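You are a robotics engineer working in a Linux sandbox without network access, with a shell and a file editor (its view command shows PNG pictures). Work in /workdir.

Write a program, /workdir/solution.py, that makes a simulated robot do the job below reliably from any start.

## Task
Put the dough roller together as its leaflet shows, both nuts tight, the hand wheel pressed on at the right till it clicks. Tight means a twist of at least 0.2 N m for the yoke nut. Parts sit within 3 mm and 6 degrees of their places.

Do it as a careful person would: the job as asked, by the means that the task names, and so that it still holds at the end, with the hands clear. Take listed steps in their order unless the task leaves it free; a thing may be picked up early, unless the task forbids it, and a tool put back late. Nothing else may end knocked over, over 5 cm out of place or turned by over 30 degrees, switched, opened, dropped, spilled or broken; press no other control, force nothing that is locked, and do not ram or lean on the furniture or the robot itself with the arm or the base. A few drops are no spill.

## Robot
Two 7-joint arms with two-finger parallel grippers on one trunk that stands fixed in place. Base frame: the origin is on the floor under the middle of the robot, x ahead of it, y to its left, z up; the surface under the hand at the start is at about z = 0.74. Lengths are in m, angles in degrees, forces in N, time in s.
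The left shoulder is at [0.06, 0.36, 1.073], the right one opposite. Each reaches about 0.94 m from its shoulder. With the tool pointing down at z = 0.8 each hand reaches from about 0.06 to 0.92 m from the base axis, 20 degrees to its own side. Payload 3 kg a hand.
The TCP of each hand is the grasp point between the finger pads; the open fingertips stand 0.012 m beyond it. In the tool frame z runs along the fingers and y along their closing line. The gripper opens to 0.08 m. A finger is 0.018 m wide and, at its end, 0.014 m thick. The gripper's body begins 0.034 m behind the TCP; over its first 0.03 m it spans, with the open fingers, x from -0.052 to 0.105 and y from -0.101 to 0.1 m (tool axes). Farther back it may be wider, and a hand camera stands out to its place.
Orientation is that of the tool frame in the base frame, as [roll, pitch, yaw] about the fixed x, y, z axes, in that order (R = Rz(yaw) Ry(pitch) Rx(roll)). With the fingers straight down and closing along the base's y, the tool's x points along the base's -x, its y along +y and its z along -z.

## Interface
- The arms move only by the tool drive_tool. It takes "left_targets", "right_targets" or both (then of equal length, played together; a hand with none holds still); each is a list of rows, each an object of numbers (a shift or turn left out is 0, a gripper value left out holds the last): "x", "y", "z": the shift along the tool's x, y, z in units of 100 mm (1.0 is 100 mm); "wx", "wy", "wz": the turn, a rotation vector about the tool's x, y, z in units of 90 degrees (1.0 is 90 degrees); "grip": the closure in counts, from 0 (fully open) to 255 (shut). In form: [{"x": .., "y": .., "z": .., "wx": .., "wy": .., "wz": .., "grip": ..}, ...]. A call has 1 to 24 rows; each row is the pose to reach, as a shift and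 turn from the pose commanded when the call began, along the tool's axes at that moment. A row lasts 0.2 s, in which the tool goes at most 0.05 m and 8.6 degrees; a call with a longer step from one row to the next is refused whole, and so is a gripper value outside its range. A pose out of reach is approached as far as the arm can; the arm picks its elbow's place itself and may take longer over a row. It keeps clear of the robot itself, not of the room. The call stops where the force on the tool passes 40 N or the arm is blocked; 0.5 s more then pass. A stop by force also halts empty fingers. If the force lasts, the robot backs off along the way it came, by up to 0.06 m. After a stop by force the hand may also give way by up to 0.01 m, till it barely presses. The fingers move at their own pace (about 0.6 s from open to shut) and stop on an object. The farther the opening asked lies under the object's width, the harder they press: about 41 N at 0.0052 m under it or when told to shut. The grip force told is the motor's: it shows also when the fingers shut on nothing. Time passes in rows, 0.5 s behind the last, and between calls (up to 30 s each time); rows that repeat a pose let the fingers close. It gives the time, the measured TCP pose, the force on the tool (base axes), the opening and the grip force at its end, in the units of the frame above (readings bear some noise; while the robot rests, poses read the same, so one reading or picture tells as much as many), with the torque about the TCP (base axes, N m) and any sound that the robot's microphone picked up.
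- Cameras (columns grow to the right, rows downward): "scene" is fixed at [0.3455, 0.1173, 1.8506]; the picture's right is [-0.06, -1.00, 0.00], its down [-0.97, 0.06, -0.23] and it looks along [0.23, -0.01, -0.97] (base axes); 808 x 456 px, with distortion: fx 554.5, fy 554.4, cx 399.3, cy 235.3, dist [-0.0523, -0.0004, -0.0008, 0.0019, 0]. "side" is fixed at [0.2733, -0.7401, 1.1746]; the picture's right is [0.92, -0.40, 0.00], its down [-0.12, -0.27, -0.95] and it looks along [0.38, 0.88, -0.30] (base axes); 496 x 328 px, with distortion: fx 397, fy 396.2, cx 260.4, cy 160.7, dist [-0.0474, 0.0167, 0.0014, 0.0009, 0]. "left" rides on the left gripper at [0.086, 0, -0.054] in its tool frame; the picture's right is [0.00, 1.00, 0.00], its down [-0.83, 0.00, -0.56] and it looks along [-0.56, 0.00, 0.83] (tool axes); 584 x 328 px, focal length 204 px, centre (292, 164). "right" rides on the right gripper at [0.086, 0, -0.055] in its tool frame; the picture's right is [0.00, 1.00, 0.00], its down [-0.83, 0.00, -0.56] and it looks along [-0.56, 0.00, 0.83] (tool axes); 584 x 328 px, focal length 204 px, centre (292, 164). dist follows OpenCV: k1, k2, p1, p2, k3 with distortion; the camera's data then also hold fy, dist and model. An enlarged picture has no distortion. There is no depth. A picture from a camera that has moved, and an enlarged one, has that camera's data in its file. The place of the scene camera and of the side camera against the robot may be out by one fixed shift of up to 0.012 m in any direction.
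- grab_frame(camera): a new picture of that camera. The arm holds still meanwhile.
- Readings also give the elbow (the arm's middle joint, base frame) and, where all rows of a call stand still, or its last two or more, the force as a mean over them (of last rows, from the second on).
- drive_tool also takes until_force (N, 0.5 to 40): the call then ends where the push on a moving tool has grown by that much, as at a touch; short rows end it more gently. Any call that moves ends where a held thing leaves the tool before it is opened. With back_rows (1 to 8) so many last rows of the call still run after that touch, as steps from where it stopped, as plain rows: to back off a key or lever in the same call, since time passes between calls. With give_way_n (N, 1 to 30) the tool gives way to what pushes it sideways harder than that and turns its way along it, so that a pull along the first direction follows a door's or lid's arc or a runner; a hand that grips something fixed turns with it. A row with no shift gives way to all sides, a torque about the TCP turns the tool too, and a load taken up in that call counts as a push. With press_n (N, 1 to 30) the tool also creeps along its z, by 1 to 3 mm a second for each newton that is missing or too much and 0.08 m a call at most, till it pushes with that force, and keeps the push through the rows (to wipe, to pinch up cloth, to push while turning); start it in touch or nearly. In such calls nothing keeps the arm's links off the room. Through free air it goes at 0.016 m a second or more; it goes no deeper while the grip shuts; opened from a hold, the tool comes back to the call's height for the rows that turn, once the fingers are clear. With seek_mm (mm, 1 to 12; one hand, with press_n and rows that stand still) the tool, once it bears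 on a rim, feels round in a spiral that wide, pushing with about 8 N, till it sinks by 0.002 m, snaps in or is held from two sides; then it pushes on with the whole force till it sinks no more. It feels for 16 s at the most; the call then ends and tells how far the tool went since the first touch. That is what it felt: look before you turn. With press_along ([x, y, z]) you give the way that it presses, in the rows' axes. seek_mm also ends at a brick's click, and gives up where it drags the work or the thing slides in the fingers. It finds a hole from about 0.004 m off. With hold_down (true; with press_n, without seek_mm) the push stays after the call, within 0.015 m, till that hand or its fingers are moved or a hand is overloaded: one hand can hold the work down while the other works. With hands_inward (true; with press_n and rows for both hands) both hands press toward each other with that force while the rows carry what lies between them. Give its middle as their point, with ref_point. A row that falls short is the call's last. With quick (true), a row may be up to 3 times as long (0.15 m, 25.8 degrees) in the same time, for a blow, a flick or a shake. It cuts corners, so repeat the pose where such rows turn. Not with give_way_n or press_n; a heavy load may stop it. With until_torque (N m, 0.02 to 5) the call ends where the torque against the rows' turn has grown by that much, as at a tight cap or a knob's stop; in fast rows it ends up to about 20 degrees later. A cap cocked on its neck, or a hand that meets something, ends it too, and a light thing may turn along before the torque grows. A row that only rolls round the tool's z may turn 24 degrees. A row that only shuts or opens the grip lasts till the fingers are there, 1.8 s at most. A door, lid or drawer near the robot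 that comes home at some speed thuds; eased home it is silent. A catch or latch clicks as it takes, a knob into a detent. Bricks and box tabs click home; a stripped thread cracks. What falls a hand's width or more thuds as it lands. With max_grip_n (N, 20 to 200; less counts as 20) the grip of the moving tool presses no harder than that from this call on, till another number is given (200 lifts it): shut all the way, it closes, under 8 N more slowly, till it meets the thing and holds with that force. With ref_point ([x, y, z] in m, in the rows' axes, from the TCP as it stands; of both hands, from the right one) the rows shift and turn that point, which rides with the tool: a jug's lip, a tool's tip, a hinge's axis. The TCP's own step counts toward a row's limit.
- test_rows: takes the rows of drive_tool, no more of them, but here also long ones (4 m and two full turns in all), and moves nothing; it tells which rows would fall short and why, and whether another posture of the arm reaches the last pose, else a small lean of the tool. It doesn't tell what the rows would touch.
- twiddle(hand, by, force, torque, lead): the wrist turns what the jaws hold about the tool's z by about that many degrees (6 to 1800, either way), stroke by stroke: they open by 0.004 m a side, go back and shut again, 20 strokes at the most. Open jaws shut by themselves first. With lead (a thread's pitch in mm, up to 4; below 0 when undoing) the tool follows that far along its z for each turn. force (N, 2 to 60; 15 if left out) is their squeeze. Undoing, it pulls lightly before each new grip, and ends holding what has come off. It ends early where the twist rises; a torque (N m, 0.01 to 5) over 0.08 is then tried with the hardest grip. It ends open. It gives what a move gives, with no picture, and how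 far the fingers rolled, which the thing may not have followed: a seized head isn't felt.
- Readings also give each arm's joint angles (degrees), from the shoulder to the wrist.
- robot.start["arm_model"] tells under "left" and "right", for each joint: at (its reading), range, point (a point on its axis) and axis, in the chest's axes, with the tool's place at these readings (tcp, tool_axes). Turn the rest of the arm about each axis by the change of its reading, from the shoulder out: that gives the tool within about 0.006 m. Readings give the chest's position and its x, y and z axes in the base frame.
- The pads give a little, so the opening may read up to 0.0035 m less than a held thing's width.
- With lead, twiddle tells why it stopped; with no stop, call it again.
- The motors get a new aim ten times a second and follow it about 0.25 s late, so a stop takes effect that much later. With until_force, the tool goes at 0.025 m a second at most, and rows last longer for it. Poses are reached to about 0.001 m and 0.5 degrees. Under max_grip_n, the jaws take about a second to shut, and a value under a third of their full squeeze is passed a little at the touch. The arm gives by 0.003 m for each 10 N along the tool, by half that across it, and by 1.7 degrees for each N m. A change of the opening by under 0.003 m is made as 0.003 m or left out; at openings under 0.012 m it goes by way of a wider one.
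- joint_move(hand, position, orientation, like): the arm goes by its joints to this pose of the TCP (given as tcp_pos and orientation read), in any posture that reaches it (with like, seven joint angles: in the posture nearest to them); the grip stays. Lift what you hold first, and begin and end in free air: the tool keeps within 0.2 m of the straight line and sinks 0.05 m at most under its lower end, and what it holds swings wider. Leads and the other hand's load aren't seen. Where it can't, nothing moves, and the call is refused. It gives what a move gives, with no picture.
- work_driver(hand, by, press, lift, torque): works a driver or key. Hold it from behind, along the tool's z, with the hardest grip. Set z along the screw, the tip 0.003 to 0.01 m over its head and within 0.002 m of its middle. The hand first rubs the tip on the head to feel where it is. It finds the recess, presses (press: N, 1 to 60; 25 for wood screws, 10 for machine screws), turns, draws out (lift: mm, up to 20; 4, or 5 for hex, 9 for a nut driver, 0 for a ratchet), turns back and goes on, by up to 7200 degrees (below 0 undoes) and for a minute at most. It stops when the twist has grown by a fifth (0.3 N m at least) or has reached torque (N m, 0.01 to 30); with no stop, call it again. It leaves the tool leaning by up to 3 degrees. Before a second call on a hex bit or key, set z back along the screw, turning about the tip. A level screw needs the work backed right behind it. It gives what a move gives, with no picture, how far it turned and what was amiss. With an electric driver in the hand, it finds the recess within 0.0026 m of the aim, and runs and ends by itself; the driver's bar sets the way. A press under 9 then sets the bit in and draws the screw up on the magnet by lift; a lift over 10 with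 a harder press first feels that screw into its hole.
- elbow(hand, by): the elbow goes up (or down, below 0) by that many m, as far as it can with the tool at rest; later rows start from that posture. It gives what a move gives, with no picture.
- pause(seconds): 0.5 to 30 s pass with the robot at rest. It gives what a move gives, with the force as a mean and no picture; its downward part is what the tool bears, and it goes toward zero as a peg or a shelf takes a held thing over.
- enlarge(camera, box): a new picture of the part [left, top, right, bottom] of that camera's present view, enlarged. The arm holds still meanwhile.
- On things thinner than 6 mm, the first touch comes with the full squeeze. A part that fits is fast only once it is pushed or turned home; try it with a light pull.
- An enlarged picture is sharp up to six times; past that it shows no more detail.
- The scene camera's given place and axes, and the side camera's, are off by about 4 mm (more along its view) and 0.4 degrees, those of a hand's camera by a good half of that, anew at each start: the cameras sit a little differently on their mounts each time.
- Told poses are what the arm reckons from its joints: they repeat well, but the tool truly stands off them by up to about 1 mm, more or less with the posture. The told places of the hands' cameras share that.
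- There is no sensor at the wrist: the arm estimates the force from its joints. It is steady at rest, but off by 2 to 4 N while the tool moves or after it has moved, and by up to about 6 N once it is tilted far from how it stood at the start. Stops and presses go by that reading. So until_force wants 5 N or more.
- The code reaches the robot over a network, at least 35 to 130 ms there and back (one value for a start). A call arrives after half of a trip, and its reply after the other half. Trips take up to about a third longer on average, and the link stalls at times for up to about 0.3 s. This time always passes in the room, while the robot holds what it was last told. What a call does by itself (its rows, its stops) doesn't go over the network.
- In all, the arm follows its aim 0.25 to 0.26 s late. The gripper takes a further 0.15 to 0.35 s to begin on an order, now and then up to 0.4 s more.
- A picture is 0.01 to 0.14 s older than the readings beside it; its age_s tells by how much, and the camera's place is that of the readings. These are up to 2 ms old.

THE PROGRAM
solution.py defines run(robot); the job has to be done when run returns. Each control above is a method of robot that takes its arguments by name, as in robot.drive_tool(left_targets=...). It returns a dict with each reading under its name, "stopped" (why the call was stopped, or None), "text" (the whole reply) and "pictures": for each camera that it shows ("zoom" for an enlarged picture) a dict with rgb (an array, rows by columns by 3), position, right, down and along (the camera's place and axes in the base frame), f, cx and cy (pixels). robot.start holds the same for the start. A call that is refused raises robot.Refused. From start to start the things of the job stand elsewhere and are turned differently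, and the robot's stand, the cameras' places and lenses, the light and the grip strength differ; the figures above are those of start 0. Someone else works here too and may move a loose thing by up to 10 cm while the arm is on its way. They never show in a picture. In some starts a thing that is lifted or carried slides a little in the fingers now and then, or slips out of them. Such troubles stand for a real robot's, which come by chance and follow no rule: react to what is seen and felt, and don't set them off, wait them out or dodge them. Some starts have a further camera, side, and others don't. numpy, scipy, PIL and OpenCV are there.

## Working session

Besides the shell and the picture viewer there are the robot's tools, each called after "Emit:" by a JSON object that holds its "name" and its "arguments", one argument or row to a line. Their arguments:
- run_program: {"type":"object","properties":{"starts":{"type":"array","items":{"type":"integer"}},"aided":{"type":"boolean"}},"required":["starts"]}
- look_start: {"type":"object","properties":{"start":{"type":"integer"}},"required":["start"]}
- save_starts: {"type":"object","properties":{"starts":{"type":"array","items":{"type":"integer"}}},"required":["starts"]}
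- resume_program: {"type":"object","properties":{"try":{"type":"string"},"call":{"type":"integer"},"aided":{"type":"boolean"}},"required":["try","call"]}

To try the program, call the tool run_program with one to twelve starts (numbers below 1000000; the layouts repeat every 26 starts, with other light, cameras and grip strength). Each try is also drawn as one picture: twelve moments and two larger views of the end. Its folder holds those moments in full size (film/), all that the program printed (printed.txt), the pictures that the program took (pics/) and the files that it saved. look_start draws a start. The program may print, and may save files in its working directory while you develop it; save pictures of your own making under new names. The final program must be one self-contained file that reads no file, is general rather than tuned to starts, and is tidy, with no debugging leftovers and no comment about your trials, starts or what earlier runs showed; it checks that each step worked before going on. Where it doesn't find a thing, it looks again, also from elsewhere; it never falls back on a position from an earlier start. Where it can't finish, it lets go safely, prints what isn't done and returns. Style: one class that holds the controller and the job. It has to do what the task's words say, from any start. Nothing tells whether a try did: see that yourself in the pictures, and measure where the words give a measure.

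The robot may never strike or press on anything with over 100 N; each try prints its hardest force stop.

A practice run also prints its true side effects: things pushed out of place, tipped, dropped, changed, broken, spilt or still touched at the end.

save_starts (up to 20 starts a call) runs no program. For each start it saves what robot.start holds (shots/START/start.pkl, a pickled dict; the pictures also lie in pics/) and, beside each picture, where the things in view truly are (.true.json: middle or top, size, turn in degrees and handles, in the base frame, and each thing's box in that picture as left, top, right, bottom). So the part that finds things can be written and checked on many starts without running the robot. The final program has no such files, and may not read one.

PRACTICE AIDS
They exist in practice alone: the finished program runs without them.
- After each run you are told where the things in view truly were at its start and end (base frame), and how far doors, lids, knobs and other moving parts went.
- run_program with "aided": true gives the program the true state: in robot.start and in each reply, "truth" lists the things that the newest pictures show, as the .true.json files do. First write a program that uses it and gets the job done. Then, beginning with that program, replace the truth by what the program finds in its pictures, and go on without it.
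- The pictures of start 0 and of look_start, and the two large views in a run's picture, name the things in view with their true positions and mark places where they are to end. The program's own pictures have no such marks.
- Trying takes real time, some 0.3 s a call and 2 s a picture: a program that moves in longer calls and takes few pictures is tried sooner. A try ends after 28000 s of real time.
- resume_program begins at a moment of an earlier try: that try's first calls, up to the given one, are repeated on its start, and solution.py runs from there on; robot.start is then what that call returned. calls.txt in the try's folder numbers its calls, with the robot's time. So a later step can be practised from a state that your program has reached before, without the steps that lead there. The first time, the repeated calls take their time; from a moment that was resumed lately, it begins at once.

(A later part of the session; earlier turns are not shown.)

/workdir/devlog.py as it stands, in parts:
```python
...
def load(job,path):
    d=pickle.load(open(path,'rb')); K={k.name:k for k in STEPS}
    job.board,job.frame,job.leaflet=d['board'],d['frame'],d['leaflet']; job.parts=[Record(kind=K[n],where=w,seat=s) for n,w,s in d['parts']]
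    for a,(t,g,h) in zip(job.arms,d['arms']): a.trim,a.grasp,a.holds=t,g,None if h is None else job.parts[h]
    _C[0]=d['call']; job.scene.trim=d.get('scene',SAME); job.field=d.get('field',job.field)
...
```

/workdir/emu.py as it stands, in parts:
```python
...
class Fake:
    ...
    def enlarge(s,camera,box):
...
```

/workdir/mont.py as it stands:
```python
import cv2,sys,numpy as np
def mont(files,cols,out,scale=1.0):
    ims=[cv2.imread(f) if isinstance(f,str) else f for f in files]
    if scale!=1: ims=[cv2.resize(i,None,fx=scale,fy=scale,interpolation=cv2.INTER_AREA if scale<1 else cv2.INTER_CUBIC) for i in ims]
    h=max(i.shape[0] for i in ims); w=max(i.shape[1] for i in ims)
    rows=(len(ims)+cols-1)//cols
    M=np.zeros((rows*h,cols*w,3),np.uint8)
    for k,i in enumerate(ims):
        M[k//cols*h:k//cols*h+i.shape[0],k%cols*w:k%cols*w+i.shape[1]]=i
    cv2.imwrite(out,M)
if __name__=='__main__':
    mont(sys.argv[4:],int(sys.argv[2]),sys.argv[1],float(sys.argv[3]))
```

```bash
cd /workdir; cat src/f4_work.py; cat devlog.py; cat lg.py
```

```text
    # -- handling

    def locate(self, camera, item):
        """Measure a part that is thought to lie in front of a camera; False if it is not there."""
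        what, others = item.kind, self.sight_blocks(item)
        picture = self.picture(camera, item.where[:3, 3], what.shape.radius + 25)
        flat = rest_of(what, item.where)[2, :3] @ item.where[2, :3] > 0.998
        slack = (3, 0.7, 4, 4) if what is WHEEL else FLAT if flat else LOOSE
        turned = [pose(item.where[:3, 3], (turn(Z, angle) @ item.where)[:3, :3]) for angle in (0, -8, 8)]
        matches = scan(picture, what.shape, turned, 12, max(0.9, what.shape.radius / 60))
        seen = best_twin([picture], refit([picture], what, [item.where, *distinct(matches, 3, 2.5)], slack, others), slack, others)
        seen = clearly_better(seen, recognise(picture, what, item.where, self.level_at, others))
        if convincing(picture, seen):
            item.where = seen.where
        return item.where is seen.where

    def forget(self, item):
        self.parts = [other for other in self.parts if other is not item]

    def review(self):
        """Look at everything again after something did not go as planned."""
        self.find_frame()
        for item in self.loose():
            if not self.locate(self.scene, item):
                self.forget(item)
        self.find_parts()
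        self.mirages = []

    def take(self, move):
        """Grasp a part from above and lift it; False if the fingers did not find it as they should."""
        arm, item = move.arm, move.item
        tool = item.where @ move.grasp
        self.drive(arm, [backed_off(tool, HOVER - 20)])
        if self.feel(arm, tool, 5) < 3:
            self.grip(arm, 0)
            if -2.5 - move.grasps.play < self.width(arm) - move.width < 1.5:
                arm.holds, arm.grasp, arm.width = item, inv(item.where) @ self.tool(arm), self.width(arm)
                arm.grasp[:3, 3] += arm.grasp[:3, 1] * (arm.grasp[:3, 1] @ (move.grasp - arm.grasp)[:3, 3])
                if move.grasps.lifts:
                    self.drive(arm, [shift(z=30) @ self.tool(arm)], 15)
                return self.holding(arm)
            self.grip(arm, move.opening)
        self.drive(arm, [backed_off(self.tool(arm), HOVER)], 20)
        return False

    def holding(self, arm):
        """Whether the part is still between the fingers; one that slipped out is forgotten."""
        if arm.holds and self.width(arm) < 0.4 * arm.width:
            self.forget(arm.holds)
            arm.holds = None
        return bool(arm.holds)

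    def let_go(self, arm, opened=False):
        if not opened:
            self.grip(arm, self.width(arm) + RELEASE + 1)
        arm.holds = None
        self.drive(arm, [backed_off(self.tool(arm), HOVER)], 20)

    def set_down(self, move):
        """Lay the held part on the board, or drag it there."""
        arm, item = move.arm, move.item
        tool = move.goal @ arm.grasp
        if not move.grasps.lifts:
            self.feel(arm, tool, 4, 20)
        elif not self.travel(arm, shift(z=45) @ tool) or self.feel(arm, shift(z=-2) @ tool, 3, 7) > 12:
            return False
        if not self.holding(arm):
            return False
        item.where = settled(item.kind, self.tool(arm) @ inv(arm.grasp), self.board[2, 3])
        self.let_go(arm)
        return self.locate(arm, item)

    def sight(self, arm):
        """Measure the held part, which may have slid, and the frame in the same pictures."""
        what, tool, others = arm.holds.kind, self.tool(arm), self.bodies()
        held = tool @ inv(arm.grasp)
        close, wide = self.picture(arm, held[:3, 3] - Z * 8, what.shape.radius + 18), self.picture(arm)
        slid = [tool @ shift(x, 0, z) @ turn(Y, angle) @ inv(arm.grasp)
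                for x, z, angle in product((0, -5, 5), (0, 5, 10, -5), (0, -9, 9))]
        seen = clearly_better(refit([close], what, [held], (0.7, 0.7, 1.5, 1.5), others),
                              refit([close], what, slid, (2, 2, 4, 4), others))
        frame = self.frame_in([close, wide], [*others[1:], (what.shape, seen.where)])
        if min(seen.share, frame.share) < 0.2:
            return False
        arm.grasp, self.frame = inv(seen.where) @ tool, frame.where
        return True

    def frame_in(self, pictures, others):
        """Fit the frame, which may have been nudged, in a hand camera's pictures."""
        return clearly_better(*(refit(pictures, FRAME, [self.frame], (slack, 0.7, 0.1, slack / 2), others, reaches)
                                for slack, reaches in ((1.5, (3, 1.5, 0.8)), (5, (10, 5, 3, 1.5, 0.8)))))

    def on_way(self, move, distance, offset=(0, 0, 0)):
        """The part's pose this far short of its seat."""
        return self.frame @ pose(move.item.kind.way * distance + offset) @ move.seat

    def insert(self, move):
        """Line the held part up with its guides and slide it in as far as it goes lightly."""
        arm, what = move.arm, move.item.kind
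        clear = max(0, STUD_Z + 8 - height_range(what.shape, move.seat)[0])
        if not (self.travel(arm, shift(z=clear) @ self.on_way(move, 28 * (what is WHEEL)) @ arm.grasp)
                and self.holding(arm) and self.sight(arm)):
            return False
        depth = move.lift or -1.0
        for offset in OFFSETS @ (Y, np.cross(what.way, Y)):
            if self.feel(arm, self.on_way(move, what.entry + 6) @ arm.grasp, 5) > 3 or not (self.holding(arm) and self.sight(arm)):
                break
            self.drive(arm, [self.on_way(move, what.entry + 3, offset) @ arm.grasp])
            left = self.feel(arm, self.on_way(move, max(depth, what.entry - 7), offset) @ arm.grasp, 2)
            if left < 3 and depth < what.entry - 7:
                left = self.feel(arm, self.on_way(move, depth, offset) @ arm.grasp, 3)
            short = (inv(self.frame @ move.seat) @ self.tool(arm) @ inv(arm.grasp))[:3, 3]
            if norm(short) < max(depth + 3, what.stop) and self.holding(arm):
                return True
            self.drive(arm, [pose(self.frame[:3, :3] @ what.way * (what.entry + 6 - norm(short))) @ self.tool(arm)], 10)
        return False

    def screw(self, arm):
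        """Spin a nut down and tighten it; the fingers end open."""
        for _ in range(9):
            reply = self.call("twiddle", hand=arm.name, by=1800, lead=1.0, force=25, torque=0.4)
            arm.aim = self.tool(arm)
            if reply["stopped"]:
                return "twist" in reply["stopped"] or "too hard" in reply["stopped"]
        return False

    def press(self, arm):
        """Push the wheel along the stub, a little harder each time, till it clicks."""
        way, rest = -self.frame[:3, 0], self.force(arm)
        for _ in range(16):
            if "snap" in self.sounds or (rest - self.force(arm)) @ way > 30:
                break
            self.drive(arm, [pose(way * 1.3) @ arm.aim], settle=False)
        return "snap" in self.sounds

    def check_seat(self, move):
        """Look whether a part that was let go sits in its place; if not, it counts as loose again."""
        item, what = move.item, move.item.kind
        others = self.bodies(item)
        for arm in chain([move.arm], islice(self.viewpoints(self.on_way(move, 0)[:3, 3], 220), 3)):
            picture = self.picture(arm, self.on_way(move, what.entry / 3)[:3, 3], what.shape.radius + 40)
            frame = self.frame_in([picture], [*others[1:], (what.shape, self.on_way(move, 0))])
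            self.frame = frame.where if frame.share > 0.2 else self.frame
            guesses = [self.on_way(move, distance) for distance in np.arange(0, what.entry + 8, 3)]
            seen = refit([picture], what, guesses, (1, 1, 1.5, 1.5), self.bodies(item))
            item.where = seen.where
            miss = inv(guesses[0]) @ seen.where
            if seen.share > 0.2 and norm(miss[:3, 3]) < 2.2:
                item.seat = move.seat
                return True
        if seen.share < 0.3:
            self.forget(item)
        return False

    def fasten(self, move):
        """Finish with a part that is in its guides, let go of it, and check that it sits."""
        arm, what = move.arm, move.item.kind
        fast = self.screw(arm) if what is NUT else self.press(arm) if what is WHEEL else True
        self.let_go(arm, what is NUT)
        if self.check_seat(move) and not fast:
            move.item.seat = None
        return move.item.seat is not None

    def deliver(self, move):
        """Bring the held part to its goal; where that fails, look round and try another."""
        arm = move.arm
        for attempt in range(5):
            if move.seat is None and self.set_down(move):
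                return True
            if move.seat is not None and self.insert(move):
                return self.fasten(move)
            if not self.holding(arm):
                return False
            self.review()
            move = self.plan_held(arm, attempt)
        raise RuntimeError(f"the {arm.holds.kind.name} could not be put anywhere")

    def carry_out(self, move):
        """Look at a part from close by and make the move, unless it needs planning anew."""
        arm, item = move.arm, move.item
        planned = item.where @ move.grasp
        if not self.travel(arm, backed_off(planned, HOVER), move.opening):
            self.setbacks.append((arm, planned))
            return False
        if not self.locate(arm, item):
            self.forget(item)
            self.mirages.append((item.kind, item.where[:3, 3]))
            return False
        tool = item.where @ move.grasp
        way = hand_way(tool, move.width, move.opening - move.width)
        if np.greater(gap(planned, tool), (10, 12)).any() or headroom(self.ground(item), way)[0] < 0:
            return True
        if not self.take(move):
            self.setbacks.append((arm, tool))
            return False
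        return self.deliver(move)

    # -- the leaflet's steps

    def to_do(self, what):
        return len(what.seats) - sum(item.kind is what and item.seat is not None for item in self.parts)

    def mount(self, what):
        """Put all parts of one kind on the frame."""
        for _ in range(12 * len(what.seats)):
            move = self.plan([item for item in self.loose() if item.kind is what])
            if not (move and self.carry_out(move)):
                self.review()
            if not self.to_do(what):
                return
        raise RuntimeError(f"a {what.name} could not be fitted")

    def withdraw(self):
        """Lay down what is still held and take the hands away."""
        for arm in self.arms:
            if self.holding(arm):
                self.drive(arm, route(arm, self.tool(arm), arm.holds.where @ shift(z=0) @ arm.grasp, self.ground(), self.carried(arm))[:-1])
                self.feel(arm, shift(z=-2) @ arm.holds.where @ arm.grasp)
                self.let_go(arm)
        self.make_way(None)

    def run(self):
        try:
            for arm in self.arms:
                self.calibrate(arm)
            self.find_board()
            self.find_leaflet()
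            self.find_frame()
            self.align_scene()
            self.find_parts()
            for what in STEPS:
                self.mount(what)
        except (RuntimeError, self.robot.Refused) as trouble:
            print(f"Stopped: {trouble}. Not fitted:", ", ".join(f"{self.to_do(what)} x {what.name}" for what in filter(self.to_do, STEPS)))
        else:
            print("The dough roller is put together.")
        self.withdraw()


def run(robot):
    DoughRollerJob(robot).run()
import pickle, time, traceback, warnings
warnings.filterwarnings('ignore',message='Gimbal')
np.set_printoptions(precision=2,suppress=True,linewidth=220)
_LOG=open('log.txt','w'); _N=[0]; _J=[None]; _D=[0]; _C=[0]
def log(*a): print(*a,file=_LOG); _LOG.flush()
def brief(T): return '(%.1f %.1f %.1f | %s)'%(*T[:3,3],' '.join('%.1f'%a for a in Rotation.from_matrix(T[:3,:3]).as_euler('xyz',degrees=True)))
def draw(pic,items,others=()):
    im=pic.rgb[...,::-1].copy()
    for k,(body,where) in enumerate(items):
        _,px,_,_=edge_pixels(pic,body,where,[*others,*pic.fingers])
        for u,v in px:
            if 0<=u<im.shape[1]-1 and 0<=v<im.shape[0]-1: im[int(round(v)),int(round(u))]=[(0,255,0),(255,255,0),(255,0,255)][k%3]
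    return im
_refit=refit; QUIET=[0]; _STACK=['']
_SH={id(k.shape):k.name for k in [FRAME,*STEPS]}; _SH[id(CHOCKS)]='chocks'
def refit(pictures,what,guesses,slack,others=(),*a,**k):
    r=_refit(pictures,what,guesses,slack,others,*a,**k)
    if not QUIET[0] and _STACK[-1] not in('search','recognise'):
        _N[0]+=1; w=r.where
        log(' '*_D[0]+'  fit%03d p%d %s %.2f/%.0f %s d'%(_N[0],getattr(pictures[0],'n',0),what.name,r.share,r.evidence,brief(w)),step_of(inv(guesses[0])@w),'n%d'%len(guesses))
        pickle.dump(dict(pics=[getattr(p,'n',0) for p in pictures],what=what.name,guesses=guesses,slack=slack,others=[(_SH.get(id(b)),T) for b,T in others],where=w),open('fit%03d.pkl'%_N[0],'wb'))
    return r
_recognise=recognise
def recognise(picture,what,rough,level_at,others):
    _STACK.append('recognise'); r=_recognise(picture,what,rough,level_at,others); _STACK.pop()
    if not QUIET[0]:
        _N[0]+=1; log(' '*_D[0]+'  rec%03d p%d %s %.2f/%.0f %s'%(_N[0],getattr(picture,'n',0),what.name,r.share,r.evidence,brief(r.where)))
        pickle.dump(dict(pics=[getattr(picture,'n',0)],what=what.name,guesses=[rough],slack=FLAT,others=[(_SH.get(id(b)),T) for b,T in others],where=r.where),open('fit%03d.pkl'%_N[0],'wb'))
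    return r
_picture=DoughRollerJob.picture
def _p(self,camera,*a,**k):
    p=_picture(self,camera,*a,**k); p.n=_C[0]
    if not QUIET[0]: pickle.dump(dict(png=cv2.imencode('.jpg',p.rgb,[cv2.IMWRITE_JPEG_QUALITY,95])[1],view=p.view,f=p.f,centre=p.centre,hand=None if camera is self.scene else (self.width(camera),self.tool(camera))),open('p%04d.pkl'%p.n,'wb'))
    return p
DoughRollerJob.picture=_p
def _short(x):
    if isinstance(x,np.ndarray): return brief(x) if x.shape==(4,4) else str(x)
    if isinstance(x,Record):
        if hasattr(x,'goal'): return '<move %s %s cost %.1f lift %.1f w %.0f/%.0f grasp %s to %s>'%(x.item.kind.name,x.arm.name,x.cost,x.lift,x.width,getattr(x,'opening',0),brief(x.grasp),brief(x.goal) if x.seat is None else 'S'+brief(x.seat))
        if hasattr(x,'kind'): return '<%s %s>'%(x.kind.name,brief(x.where))
        return getattr(x,'name','rec')
    if isinstance(x,(list,tuple)): return '['+', '.join(map(_short,x[:3]))+(' ..%d'%len(x) if len(x)>3 else '')+']'
    return '%.2f'%x if isinstance(x,float) else str(x)
EVENTS=[]
def _trace(name,entry=True,args=True):
    f=getattr(DoughRollerJob,name)
    def g(self,*a,**k):
        _J[0]=self
        if name=='plan' and not QUIET[0]: dump(self,'state%04d.pkl'%_C[0])
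        if entry: log(' '*_D[0]+'> %s #%d t%.0f'%(name,_C[0],self.reading['time']),*(map(_short,a) if args else ()))
        _D[0]+=1; t=time.process_time(); _STACK.append(name)
        try: r=f(self,*a,**k)
        finally: _D[0]-=1; _STACK.pop()
        if r is False or name=='review' or (name=='plan' and r is None): EVENTS.append('%s#%d'%(name,_C[0]))
        if (entry and r is not True and r is not None) or r is False or name=='plan': log(' '*_D[0]+'< %s'%name,'FAILED' if r is False else _short(r),'cpu %.1f'%(time.process_time()-t),*([] if entry else map(_short,a)))
        return r
    setattr(DoughRollerJob,name,g)
_call=DoughRollerJob.call
def _logged(self,control,**k):
    _C[0]+=1; r=_call(self,control,**k)
    extra=[l for l in r['text'].split('\n') if l and not l.startswith(('left_','right_','chest','time','left joints','right joints','every row','stopped'))] if control not in('enlarge','grab_frame') else []
    h=k.get('hand') or ('left' if 'left_targets' in k else 'right')
    if extra or r.get('stopped'): log(' '*_D[0]+'  !',_C[0],control,h,(r.get('stopped') or '')[:110],' / '.join(extra)[:200])
    if control in('drive_tool','twiddle','pause') and (len(k)>1 or control!='drive_tool' or 'grip' in k[h+'_targets'][0] or _STACK[-1]=='press'):
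        log(' '*_D[0]+'  .',_C[0],k.get('until_force',''),brief(tool_of(r,h)),'F',r[h+'_wrist_force'],'T',r[h+'_torque'],'w %.1f'%(r[h+'_width']*1000))
    return r
DoughRollerJob.call=_logged
for _n in 'calibrate find_board find_leaflet find_frame align_scene find_parts plan plan_held locate review withdraw'.split(): _trace(_n)
for _n in 'take insert sight screw press check_seat set_down search'.split(): _trace(_n,True,False)
for _n in 'travel'.split(): _trace(_n,False)
_feel=DoughRollerJob.feel
def _f(self,arm,goal,*a,**k):
    r=_feel(self,arm,goal,*a,**k); log(' '*_D[0]+'  feel left %.1f'%r,self.frame[:3,:3].T@(goal-self.tool(arm))[:3,3]); return r
DoughRollerJob.feel=_f
def dump(job,name):
    pickle.dump(dict(board=job.board,frame=job.frame,leaflet=job.leaflet,scene=job.scene.trim,field=job.field,parts=[(p.kind.name,p.where,p.seat) for p in job.parts],arms=[(a.trim,a.grasp,None if a.holds is None else [p is a.holds for p in job.parts].index(True)) for a in job.arms],call=_C[0]),open(name,'wb'))
def load(job,path):
    d=pickle.load(open(path,'rb')); K={k.name:k for k in STEPS}
    job.board,job.frame,job.leaflet=d['board'],d['frame'],d['leaflet']; job.parts=[Record(kind=K[n],where=w,seat=s) for n,w,s in d['parts']]
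    for a,(t,g,h) in zip(job.arms,d['arms']): a.trim,a.grasp,a.holds=t,g,None if h is None else job.parts[h]
    _C[0]=d['call']; job.scene.trim=d.get('scene',SAME); job.field=d.get('field',job.field)
def resume(robot,folder,call):
    job=DoughRollerJob(Record(start=pickle.load(open(folder+'/start.pkl','rb')))); job.robot=robot; load(job,folder+'/state%04d.pkl'%call)
    job.call('pause',seconds=0.5)
    for a in job.arms: a.aim=job.tool(a)
    return job
def run(robot):
    pickle.dump({k:v for k,v in robot.start.items() if k!='truth'},open('start.pkl','wb'))
    job=DoughRollerJob(robot); t=time.time()
    try: job.run()
    except Exception: log(traceback.format_exc()); print(traceback.format_exc()[-600:])
    print('calls',_C[0],'sim %.0f real %.0f cpu %.0f'%(job.reading['time'],time.time()-t,time.process_time()),' '.join(EVENTS[:25]))
import sys,glob,re
# lg.py RUN : condensed log
f=glob.glob('/workdir/runs/%s*/log.txt'%sys.argv[1])[0]; L=open(f).read().split('\n')
out=[];ctx=[]
for i,l in enumerate(L):
    s=l.strip(); d=len(l)-len(l.lstrip())
    if s.startswith('< plan'): out.append('\n'+re.sub(r'grasp \(.*?\) ','',s[7:])[:75]+' #'+last)
    elif s.startswith('> plan'): last=re.search(r'#(\d+)',s).group(1)
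    elif 'FAILED' in s or s.startswith('> review'): out.append('**'+s[2:22]+'**')
    elif s.startswith('!') and 'changed by as much' not in s: out.append('!'+s[2:120])
    elif s.startswith('feel left'): out.append('f'+s.split()[2])
    elif s.startswith('>'):
        n=s.split()[1]
        if n in('locate','sight','check_seat') and 'scene' not in s:
            F=[]
            for m in L[i+1:]:
                if not m.strip().startswith(('fit','rec')): break
                F.append(re.search(r' (\S+/\S+) ',m).group(1)); lastm=m
            if n=='locate': out.append('L'+F[1])
            elif n=='sight': out.append('S'+F[0]+('|'+F[1] if abs(float(F[1].split('/')[1])-float(F[0].split('/')[1]))>5 else '')+',F'+F[2].split('/')[0])
            elif F: out.append('C'+F[-1]+lastm[lastm.index(' d [')+2:][:19]+']')
print(' '.join(out))
```

```bash
cd /workdir; ls runs; ls runs/020_start4 | head -20; ls runs/020_start4/film; cat off.py; cat t2.py; cat show.py; ls tmp
```

```text
002_start0
003_start0
004_start0
005_start0
006_start1
006_start12
006_start4
006_start7
007_start2
008_start2
009_start2
010_start2
011_start2
012_start2
013_start2
014_start2
015_start2
016_start2
017_start6
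018_start0
018_start10
018_start11
018_start27
018_start28
018_start3
018_start30
018_start34
018_start35
018_start38
018_start5
018_start7
019_start2
020_start0
020_start1
020_start3
020_start4
020_start6
020_start9
calls.txt
film
film.png
fit001.pkl
fit002.pkl
fit003.pkl
fit004.pkl
fit005.pkl
fit006.pkl
fit007.pkl
fit008.pkl
fit009.pkl
fit010.pkl
fit011.pkl
fit012.pkl
fit013.pkl
fit014.pkl
fit015.pkl
fit016.pkl
fit017.pkl
00_0s.png
01_29s.png
02_55s.png
03_87s.png
04_116s.png
05_201s.png
06_278s.png
07_398s.png
08_522s.png
09_710s.png
10_896s.png
11_1056s.png
import glob,pickle,time,json,sys,os
for _f in sorted(glob.glob('/workdir/src/[a-e]*_*.py')): exec(compile(open(_f).read(),_f,'exec'))
exec(compile(''.join(open(f).read() for f in sorted(glob.glob('/workdir/src/f*.py'))),'job','exec'))
os.makedirs('/workdir/tmp',exist_ok=True); _cwd=os.getcwd(); os.chdir('/workdir/tmp')
exec(open('/workdir/devlog.py').read()); os.chdir(_cwd); QUIET[0]=1
sys.path.insert(0,'/workdir')
from mont import mont
KN={'roller frame':FRAME,'bronze bearing':BEARING,'drive roller':DRIVE,'blue spacer':SPACER,'pressure roller':PRESSURE,'roller yoke':YOKE,'yoke nut':NUT,'dough chute':CHUTE,'hand wheel':WHEEL}
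K={k.name:k for k in [FRAME,*STEPS,LEAFLET]}
def job_for(s,state=None):
    job=DoughRollerJob(Record(start=pickle.load(open(f'/workdir/shots/{s}/start.pkl','rb'))))
    job.in_reach=lambda *a:True
    if state: load(job,state)
    return job
def folder(run): return glob.glob('/workdir/runs/%s'%run if 'start' in run else '/workdir/runs/%s_*'%run)[0]
def job_at(run,call):
    job=DoughRollerJob(Record(start=pickle.load(open(folder(run)+'/start.pkl','rb')))); job.in_reach=lambda *a:True; job.make_way=lambda a:None
    load(job,folder(run)+'/state%04d.pkl'%call); return job
def pic(run,n):
    p=pickle.load(open(folder(run)+'/p%04d.pkl'%n,'rb')); rgb=cv2.imdecode(p['png'],1); h=p['hand']
    return Record(rgb=rgb,view=p['view'],f=p['f'],centre=p['centre'],fingers=[] if h is None else [(finger_shape(h[0]),h[1]),(HOUSING,h[1])],slopes=slopes(rgb),n=n)
def fitrec(run,n):
    d=pickle.load(open(folder(run)+'/fit%03d.pkl'%n,'rb'))
    return Record(pics=[pic(run,k) for k in d['pics']],what=K[d['what']],guesses=d['guesses'],slack=d['slack'],others=[(CHOCKS if n=='chocks' else K[n].shape,T) for n,T in d['others'] if n],where=d['where'])
short=_short
from off import *
def plan_job(s):
    job=job_for(s,'tmp/layout%d.pkl'%s); job.make_way=lambda a:None; return job
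def play(job,kinds=STEPS):
    out=[]
    for what in STEPS:
        for _ in what.seats:
            for k in range(6):
                items=[p for p in job.parts if p.kind is what and p.seat is None]
                move=job.plan(items) if what in kinds else None
                if move is None:
                    if what in kinds: out.append('FAIL '+' '.join('%s%s'%(i.kind.name,apply(inv(job.board),i.where[:3,3]).round()) for i in items))
                    items[0].seat=job.seat_targets(what)[0].seat
                    break
                item=move.item
                if move.seat is None: out.append('%s(%s %s %.0f m%.0f)'%('drag' if not move.grasps.lifts else 'rough' if move.grasps.play else 'relay',item.kind.name[:3],move.arm.name[0],move.cost,misturn(item.kind,item.where))); item.where=settled(item.kind,move.goal,job.board[2,3])
                else: out.append('%s:%s%.0f'%(what.name[:3],move.arm.name[0],move.cost)); item.seat=move.seat; break
            else: out.append('LOOP'); items[0].seat=job.seat_targets(what)[0].seat
    return out
if __name__=='__main__':
  for s in map(int,sys.argv[1:]):
    t=time.time(); out=play(plan_job(s))
    print(s,'%.0fs'%(time.time()-t),' '.join(out),flush=True)
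import json,glob,sys,pickle
for s in sys.argv[1:]:
    th={}
    for f in glob.glob(f'shots/{s}/pics/*.true.json'):
        for t in json.load(open(f))['things']:
            th[(t['name'],tuple(t['centre']))]=t
    st=pickle.load(open(f'shots/{s}/start.pkl','rb'))
    print('START',s,list(st['pictures']),st['left_tcp_pos'],st['right_tcp_pos'],st['chest position'],st['chest axes'][0], st['pictures']['scene']['position'])
    for k in sorted(th):
        t=th[k]; print('  ',t['name'],t['centre'],t['size'],t['yaw'],t['tilt'],t['foot_top_z'],{a:b for a,b in t.items() if a not in('name','centre','size','yaw','tilt','foot_top_z','box')})
a.txt
fingers.pkl
layout0.pkl
layout1.pkl
layout10.pkl
layout11.pkl
layout12.pkl
layout2.pkl
layout3.pkl
layout4.pkl
layout5.pkl
layout6.pkl
layout7.pkl
layout8.pkl
layout9.pkl
log.txt
o1.txt
o2.txt
src_ctx3
```

```bash
cd /workdir; grep -n "blocked" -B12 -A4 runs/020_start4/log.txt | cut -c1-260 | head -90
```

```text
121-> plan #112 t177 [<drive roller (925.7 128.2 769.4 | -0.0 -0.2 -135.0)>]
122-< plan <move drive roller left cost 3.2 lift 0.0 w 10/26 grasp (100.0 -3.7 7.0 | 151.8 -6.2 -176.7) to (904.5 107.0 769.6 | -0.0 -0.2 -135.0)> cpu 23.8
123-   . 115  (530.2 -115.6 854.9 | 179.8 0.2 29.9) F [0.9, -2.3, -0.8] T [0.15, 0.04, 0.08] w 25.5
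124-> locate #116 t206 left <drive roller (925.7 128.2 769.4 | -0.0 -0.2 -135.0)>
125-   fit061 p117 drive roller 0.45/58 (925.5 130.8 769.5 | -0.0 -0.2 -134.8) d [-1.63 -1.92  0.03  0.   -0.02  0.22] n4
126-   fit062 p117 drive roller 0.45/58 (925.5 130.9 769.5 | -0.0 -0.3 -134.8) d [-0.07 -0.08  0.09 -0.   -0.02  0.02] n2
127-   rec063 p117 drive roller 0.45/58 (925.5 130.9 769.6 | -0.0 -0.2 -134.8)
128-> take #117 t206
129-   . 119 9 (853.3 63.0 777.7 | 151.7 -6.0 48.2) F [2.0, -2.2, 0.9] T [0.16, 0.04, 0.02] w 25.5
130-   feel left 1.2 [-0.06 -0.94 -0.69]
131-   . 120  (853.3 61.9 778.9 | 151.5 -6.0 48.7) F [2.2, -4.6, 1.9] T [0.15, -0.06, -0.03] w 11.2
132-> set_down #120 t212
133:   ! 121 drive_tool left stopped in row 7 (left hand): the arm was blocked (forearm on something outside); the commanded pose is now th the left forearm leant on something, up to 23 N / stops so far: 1
134-   . 121 20 (842.8 52.4 781.9 | 151.1 -6.4 49.0) F [1.6, -0.4, -1.9] T [-0.04, 0.18, -0.07] w 11.2
135-   feel left 18.0 [  5.1  -16.82  -3.89]
136-   ! 122 drive_tool left  the left forearm leant on something, up to 10 N / stops so far: 1
137-   . 122  (842.9 52.4 781.9 | 151.1 -6.4 49.0) F [2.0, 0.0, -0.1] T [-0.01, 0.15, -0.08] w 17.2
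--
215-< plan <move drive roller left cost 10.7 lift 0.0 w 36/46 grasp (55.0 -2.5 7.7 | 159.0 -30.3 -169.1) to (615.0 138.1 769.3 | -18.0 0.0 -150.0)> cpu 76.8
216-   ! 161 drive_tool left  hardest press of base, trunk or arm so far: 33 N / stops so far: 1
217-   ! 162 drive_tool left  hardest press of base, trunk or arm so far: 33 N / stops so far: 1
218-   . 162  (329.0 416.9 1173.5 | 180.0 -0.2 -167.9) F [1.0, -1.4, 0.4] T [0.11, 0.02, -0.03] w 46.0
219-   ! 163 drive_tool left  hardest press of base, trunk or arm so far: 33 N / stops so far: 1
220-   ! 164 drive_tool left  hardest press of base, trunk or arm so far: 33 N / stops so far: 1
221-> locate #164 t322 left <drive roller (915.1 118.3 770.8 | -0.0 0.1 -135.0)>
222-   fit105 p165 drive roller 0.57/88 (915.0 120.7 770.6 | -0.0 0.1 -134.7) d [-1.66 -1.81 -0.12  0.   -0.02  0.29] n4
223-   fit106 p165 drive roller 0.57/88 (915.0 120.7 770.6 | -0.0 0.1 -134.7) d [-0.01  0.01 -0.03  0.   -0.01 -0.  ] n2
224-   rec107 p165 drive roller 0.56/87 (915.1 120.7 770.4 | -0.0 0.1 -134.7)
225-> take #165 t322
226-   ! 166 drive_tool left  the left forearm leant on something, up to 20 N / hardest press of base, trunk or arm so far: 33 N / stops so far: 1
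227:   ! 167 drive_tool left stopped in row 3 (left hand): the arm was blocked (forearm on something outside); the commanded pose is now th the left forearm leant on something, up to 33 N / hardest press of base, trunk or arm so far: 33 N / stops so far: 2
228-   . 167 9 (866.4 87.4 830.3 | 158.1 -30.4 56.8) F [-2.1, -0.2, 0.9] T [-0.15, -0.15, -0.03] w 46.0
229-   feel left 52.9 [  7.75   4.89 -52.13]
230-   ! 168 drive_tool left  the left forearm leant on something, up to 8 N / hardest press of base, trunk or arm so far: 33 N / stops so far: 2
231-< take FAILED cpu 0.0
```

```bash
cd /workdir; sed -n 118,124p runs/020_start4/calls.txt | cut -c1-300; ls runs/020_start4/pics | head; cat runs/020_start4/printed.txt | head -30
```

```text
118 208.2 s drive_tool
119 210.8 s drive_tool
120 211.9 s drive_tool
121 213.9 s drive_tool
122 214.9 s drive_tool
123 216.3 s drive_tool
124 216.4 s enlarge
000_left.json
000_left.png
000_right.json
000_right.png
000_scene.json
000_scene.png
000_side.json
000_side.png
001_zoom.json
001_zoom.png
Stopped: a drive roller could not be fitted. Not fitted: 1 x drive roller, 2 x spacer, 1 x pressure roller, 2 x yoke, 2 x nut, 2 x chute, 1 x hand wheel
calls 595 sim 1056 real 4139 cpu 2218 take#135 review#158 take#168 review#191 take#201 review#224 travel#236 set_down#236 review#258 check_seat#281 review#360 locate#432 review#578
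```

View /workdir/runs/020_start4/film/05_201s.png

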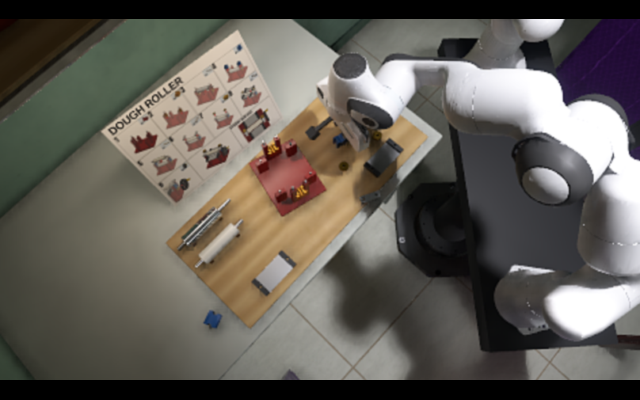

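View /workdir/runs/020_start4/film.png

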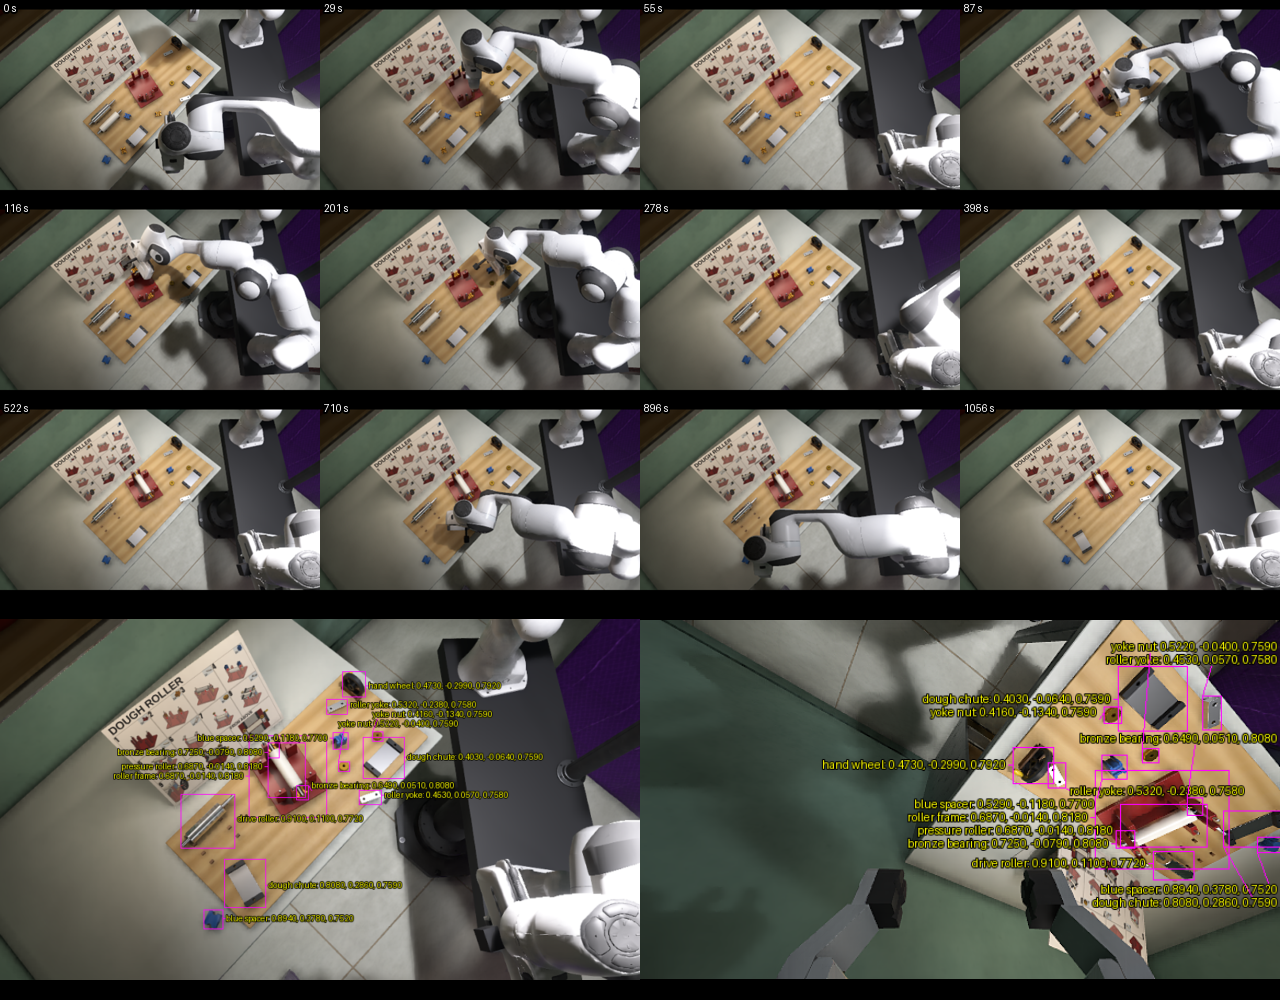

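```bash
cd /workdir; python3 show.py 4 | cut -c1-200; python3 - <<'E'
import pickle
s=pickle.load(open('/workdir/runs/020_start4/start.pkl','rb'))
print(s['text'][:1500])
for k,v in s['arm_model']['left'].items(): print(k,v)
E
```

```text
START 4 ['scene', 'right', 'left', 'side'] [0.5737, 0.3349, 1.0811] [0.4708, -0.2073, 1.1691] [-0.0, -0.0, 1.073] [1.0, 0.0, 0.0] [0.6234 0.3918 1.8539]
   blue spacer [0.779, 0.151, 0.77] [0.024, 0.034, 0.037] -111.0 0 [0.752, 0.789] {}
   blue spacer [0.894, 0.378, 0.752] [0.024, 0.034, 0.037] 176.0 90 [0.74, 0.764] {}
   bronze bearing [0.608, 0.141, 0.763] [0.024, 0.034, 0.022] 97.0 0 [0.752, 0.774] {}
   bronze bearing [0.8, 0.333, 0.763] [0.024, 0.034, 0.022] -163.0 0 [0.752, 0.774] {}
   dough chute [0.403, -0.064, 0.759] [0.118, 0.056, 0.014] -135.0 0 [0.752, 0.766] {}
   dough chute [0.728, 0.262, 0.759] [0.118, 0.056, 0.014] -135.0 0 [0.752, 0.766] {}
   drive roller [0.92, 0.121, 0.772] [0.036, 0.036, 0.198] -45.0 90 [0.754, 0.79] {}
   hand wheel [0.473, -0.299, 0.792] [0.08, 0.08, 0.043] 135.0 90 [0.751, 0.833] {}
   pressure roller [0.877, 0.177, 0.772] [0.036, 0.036, 0.18] -45.0 90 [0.754, 0.79] {}
   roller frame [0.687, -0.014, 0.818] [0.19, 0.15, 0.132] -60.0 0 [0.752, 0.884] {}
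   roller yoke [0.453, 0.057, 0.758] [0.02, 0.06, 0.012] 108.0 0 [0.752, 0.764] {}
   roller yoke [0.532, -0.238, 0.758] [0.02, 0.06, 0.012] 115.0 0 [0.752, 0.764] {}
   yoke nut [0.416, -0.134, 0.759] [0.028, 0.028, 0.014] -109.0 0 [0.752, 0.766] {}
   yoke nut [0.522, -0.04, 0.759] [0.028, 0.028, 0.014] -20.0 0 [0.752, 0.766] {}
time: 0.0
left_tcp_pos: [0.5737, 0.3349, 1.0811]
left_orientation: [180.0, -0.1, -179.9]
left_wrist_force: [0.0, 0.0, 0.0]
left_torque: [0.0, 0.0, 0.0]
left_width: 0.0801
left_grasp_force: 0.0
left_joint angles: [-0.8, -6.0, 3.5, 124.0, 0.4, 62.1, 2.5]
left_elbow: [0.109, 0.356, 1.3961]
right_tcp_pos: [0.4708, -0.2073, 1.1691]
right_orientation: [-180.0, 0.0, 180.0]
right_wrist_force: [0.0, 0.0, 0.0]
right_torque: [0.0, 0.0, 0.0]
right_width: 0.0801
right_grasp_force: 0.1
right_joint angles: [13.0, -22.2, 6.3, 127.2, 2.5, 74.9, 18.2]
right_elbow: [0.0161, -0.3611, 1.397]
chest position: [-0.0, -0.0, 1.073]
chest axes: [[1.0, 0.0, 0.0], [0.0, 1.0, 0.0], [0.0, 0.0, 1.0]]
at [-0.81, -6.01, 3.49, 124.03, 0.41, 62.06, 2.54]
range [[-164.0, 164.0], [-99.0, 99.0], [-164.0, 164.0], [6.0, 174.0], [-164.0, 164.0], [-33.0, 179.0], [-209.0, 119.0]]
point [[0.06, 0.36, 0.0], [0.06, 0.36, 0.0], [0.0269, 0.3595, 0.3143], [0.1089, 0.3557, 0.3229], [0.4862, 0.3388, 0.2153], [0.4862, 0.3388, 0.2153], [0.574, 0.3351, 0.1081]]
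axis [[0.0, 0.0, -1.0], [-0.0142, 0.9999, 0.0], [0.1047, 0.0015, -0.9945], [0.0463, 0.9989, 0.0064], [-0.8819, 0.0379, 0.4699], [0.043, 0.9991, 0.0001], [0.0016, -0.0001, 1.0]]
slides [False, False, False, False, False, False, False]
tcp [0.5738, 0.3351, 0.0081]
tool_axes [[-1.0, -0.0013, 0.0016], [-0.0013, 1.0, 0.0001], [-0.0016, 0.0001, -1.0]]
```

```bash
cd /workdir; cat > solution.py <<'E'
import pickle
def run(robot):
    r=robot.pause(seconds=0.5)
    print(r['text'])
    robot.grab_frame(camera='side'); robot.grab_frame(camera='scene'); robot.grab_frame(camera='right')
    robot.enlarge(camera='side',box=[150,60,400,230])
E
```

```text
(no output)
```

Emit:
{"name": "resume_program", "arguments": {
  "try": "020_start4",
  "call": 121
}}

```text
start 4: the program ran to its end; ended at 215 s after 5 calls; force stops 0; side effects: sheeter drive is still touched; sheeter frame is still touched; picture: runs/021_start4/film.png
truly, at the start (base frame, m): roller frame middle [0.687, -0.014, 0.818], turned -60.0 degrees; drive roller middle [0.92, 0.121, 0.772], turned -45.0 degrees; pressure roller middle [0.877, 0.177, 0.772], turned -45.0 degrees; bronze bearing middle [0.608, 0.141, 0.763], turned 97.0 degrees; blue spacer middle [0.894, 0.378, 0.752], turned 176.0 degrees; roller yoke middle [0.532, -0.238, 0.758], turned 115.0 degrees; dough chute middle [0.728, 0.262, 0.759], turned -135.0 degrees; bronze bearing middle [0.8, 0.333, 0.763], turned -163.0 degrees; blue spacer middle [0.779, 0.151, 0.77], turned -111.0 degrees; roller yoke middle [0.453, 0.057, 0.758], turned 108.0 degrees; dough chute middle [0.403, -0.064, 0.759], turned -135.0 degrees; yoke nut middle [0.522, -0.04, 0.759], turned -20.0 degrees; yoke nut middle [0.416,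 -0.134, 0.759], turned -109.0 degrees; hand wheel middle [0.473, -0.299, 0.792], turned 135.0 degrees
truly, at the end (base frame, m): roller frame middle [0.687, -0.014, 0.818], turned -60.0 degrees; drive roller middle [0.909, 0.111, 0.773], turned -108.0 degrees; pressure roller middle [0.877, 0.177, 0.772], turned -45.0 degrees; bronze bearing middle [0.725, -0.079, 0.808], turned 120.0 degrees; blue spacer middle [0.894, 0.378, 0.752], turned 176.0 degrees; roller yoke middle [0.532, -0.238, 0.758], turned 115.0 degrees; dough chute middle [0.728, 0.262, 0.759], turned -135.0 degrees; bronze bearing middle [0.65, 0.05, 0.808], turned -60.0 degrees; blue spacer middle [0.529, -0.118, 0.77], turned 120.0 degrees; roller yoke middle [0.453, 0.057, 0.758], turned 108.0 degrees; dough chute middle [0.403, -0.064, 0.759], turned -135.0 degrees; yoke nut middle [0.522, -0.04, 0.759], turned -20.0 degrees; yoke nut middle [0.416, -0.134, 0.759], turned -108.0 degrees; hand wheel middle [0.473, -0.299, 0.792], turned 135.0 degrees; dough roller board middle [0.647, 0.018, 0.755], turned -135.0 degrees; dough roller leaflet middle [0.917, -0.15, 0.873], turned -140.0 degrees
time: 215.0
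left_tcp_pos: [0.8431, 0.0524, 0.7815]
left_orientation: [151.1, -6.4, 49.0]
left_wrist_force: [1.1, -0.9, -1.6]
left_mean force: [1.61, -0.4, -1.67]
left_torque: [-0.04, 0.17, -0.08]
left_width: 0.0112
left_grasp_force: 40.0
left_joint angles: [29.8, 68.9, -11.8, 62.7, 32.7, 21.8, -131.9]
left_elbow: [0.349, 0.214, 1.111]
right_tcp_pos: [0.329, -0.4174, 1.1727]
right_orientation: [179.9, -0.2, 168.2]
right_wrist_force: [-0.9, -2.2, -0.2]
right_mean force: [-0.96, -2.31, -0.1]
right_torque: [0.26, -0.08, 0.12]
right_width: 0.0801
right_grasp_force: 0.1
right_joint angles: [0.5, -53.5, -8.5, 147.4, -6.7, 86.0, 7.7]
right_elbow: [-0.1452, -0.3739, 1.3269]
the left forearm leant on something, up to 10 N
chest position: [-0.0001, 0.0001, 1.073]
chest axes: [[1.0, 0.0, 0.0001], [0.0, 1.0, -0.0001], [-0.0001, 0.0001, 1.0]]
stops so far: 1
```

```bash
cd /workdir; ls runs/021_start4/pics; cat mont.py; python3 - <<'E'
import cv2,glob,numpy as np
fs=sorted(glob.glob('/workdir/runs/021_start4/pics/*.png'))[-4:]
print(fs)
ims=[cv2.resize(cv2.imread(f),(808,500)) for f in fs]
cv2.imwrite('/workdir/v/m.png',np.vstack([np.hstack(ims[:2]),np.hstack(ims[2:])]))
E
```

```text
146_side.json
146_side.png
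147_scene.json
147_scene.png
148_right.json
148_right.png
149_zoom.json
149_zoom.png
import cv2,sys,numpy as np
def mont(files,cols,out,scale=1.0):
    ims=[cv2.imread(f) if isinstance(f,str) else f for f in files]
    if scale!=1: ims=[cv2.resize(i,None,fx=scale,fy=scale,interpolation=cv2.INTER_AREA if scale<1 else cv2.INTER_CUBIC) for i in ims]
    h=max(i.shape[0] for i in ims); w=max(i.shape[1] for i in ims)
    rows=(len(ims)+cols-1)//cols
    M=np.zeros((rows*h,cols*w,3),np.uint8)
    for k,i in enumerate(ims):
        M[k//cols*h:k//cols*h+i.shape[0],k%cols*w:k%cols*w+i.shape[1]]=i
    cv2.imwrite(out,M)
if __name__=='__main__':
    mont(sys.argv[4:],int(sys.argv[2]),sys.argv[1],float(sys.argv[3]))
['/workdir/runs/021_start4/pics/146_side.png', '/workdir/runs/021_start4/pics/147_scene.png', '/workdir/runs/021_start4/pics/148_right.png', '/workdir/runs/021_start4/pics/149_zoom.png']
```

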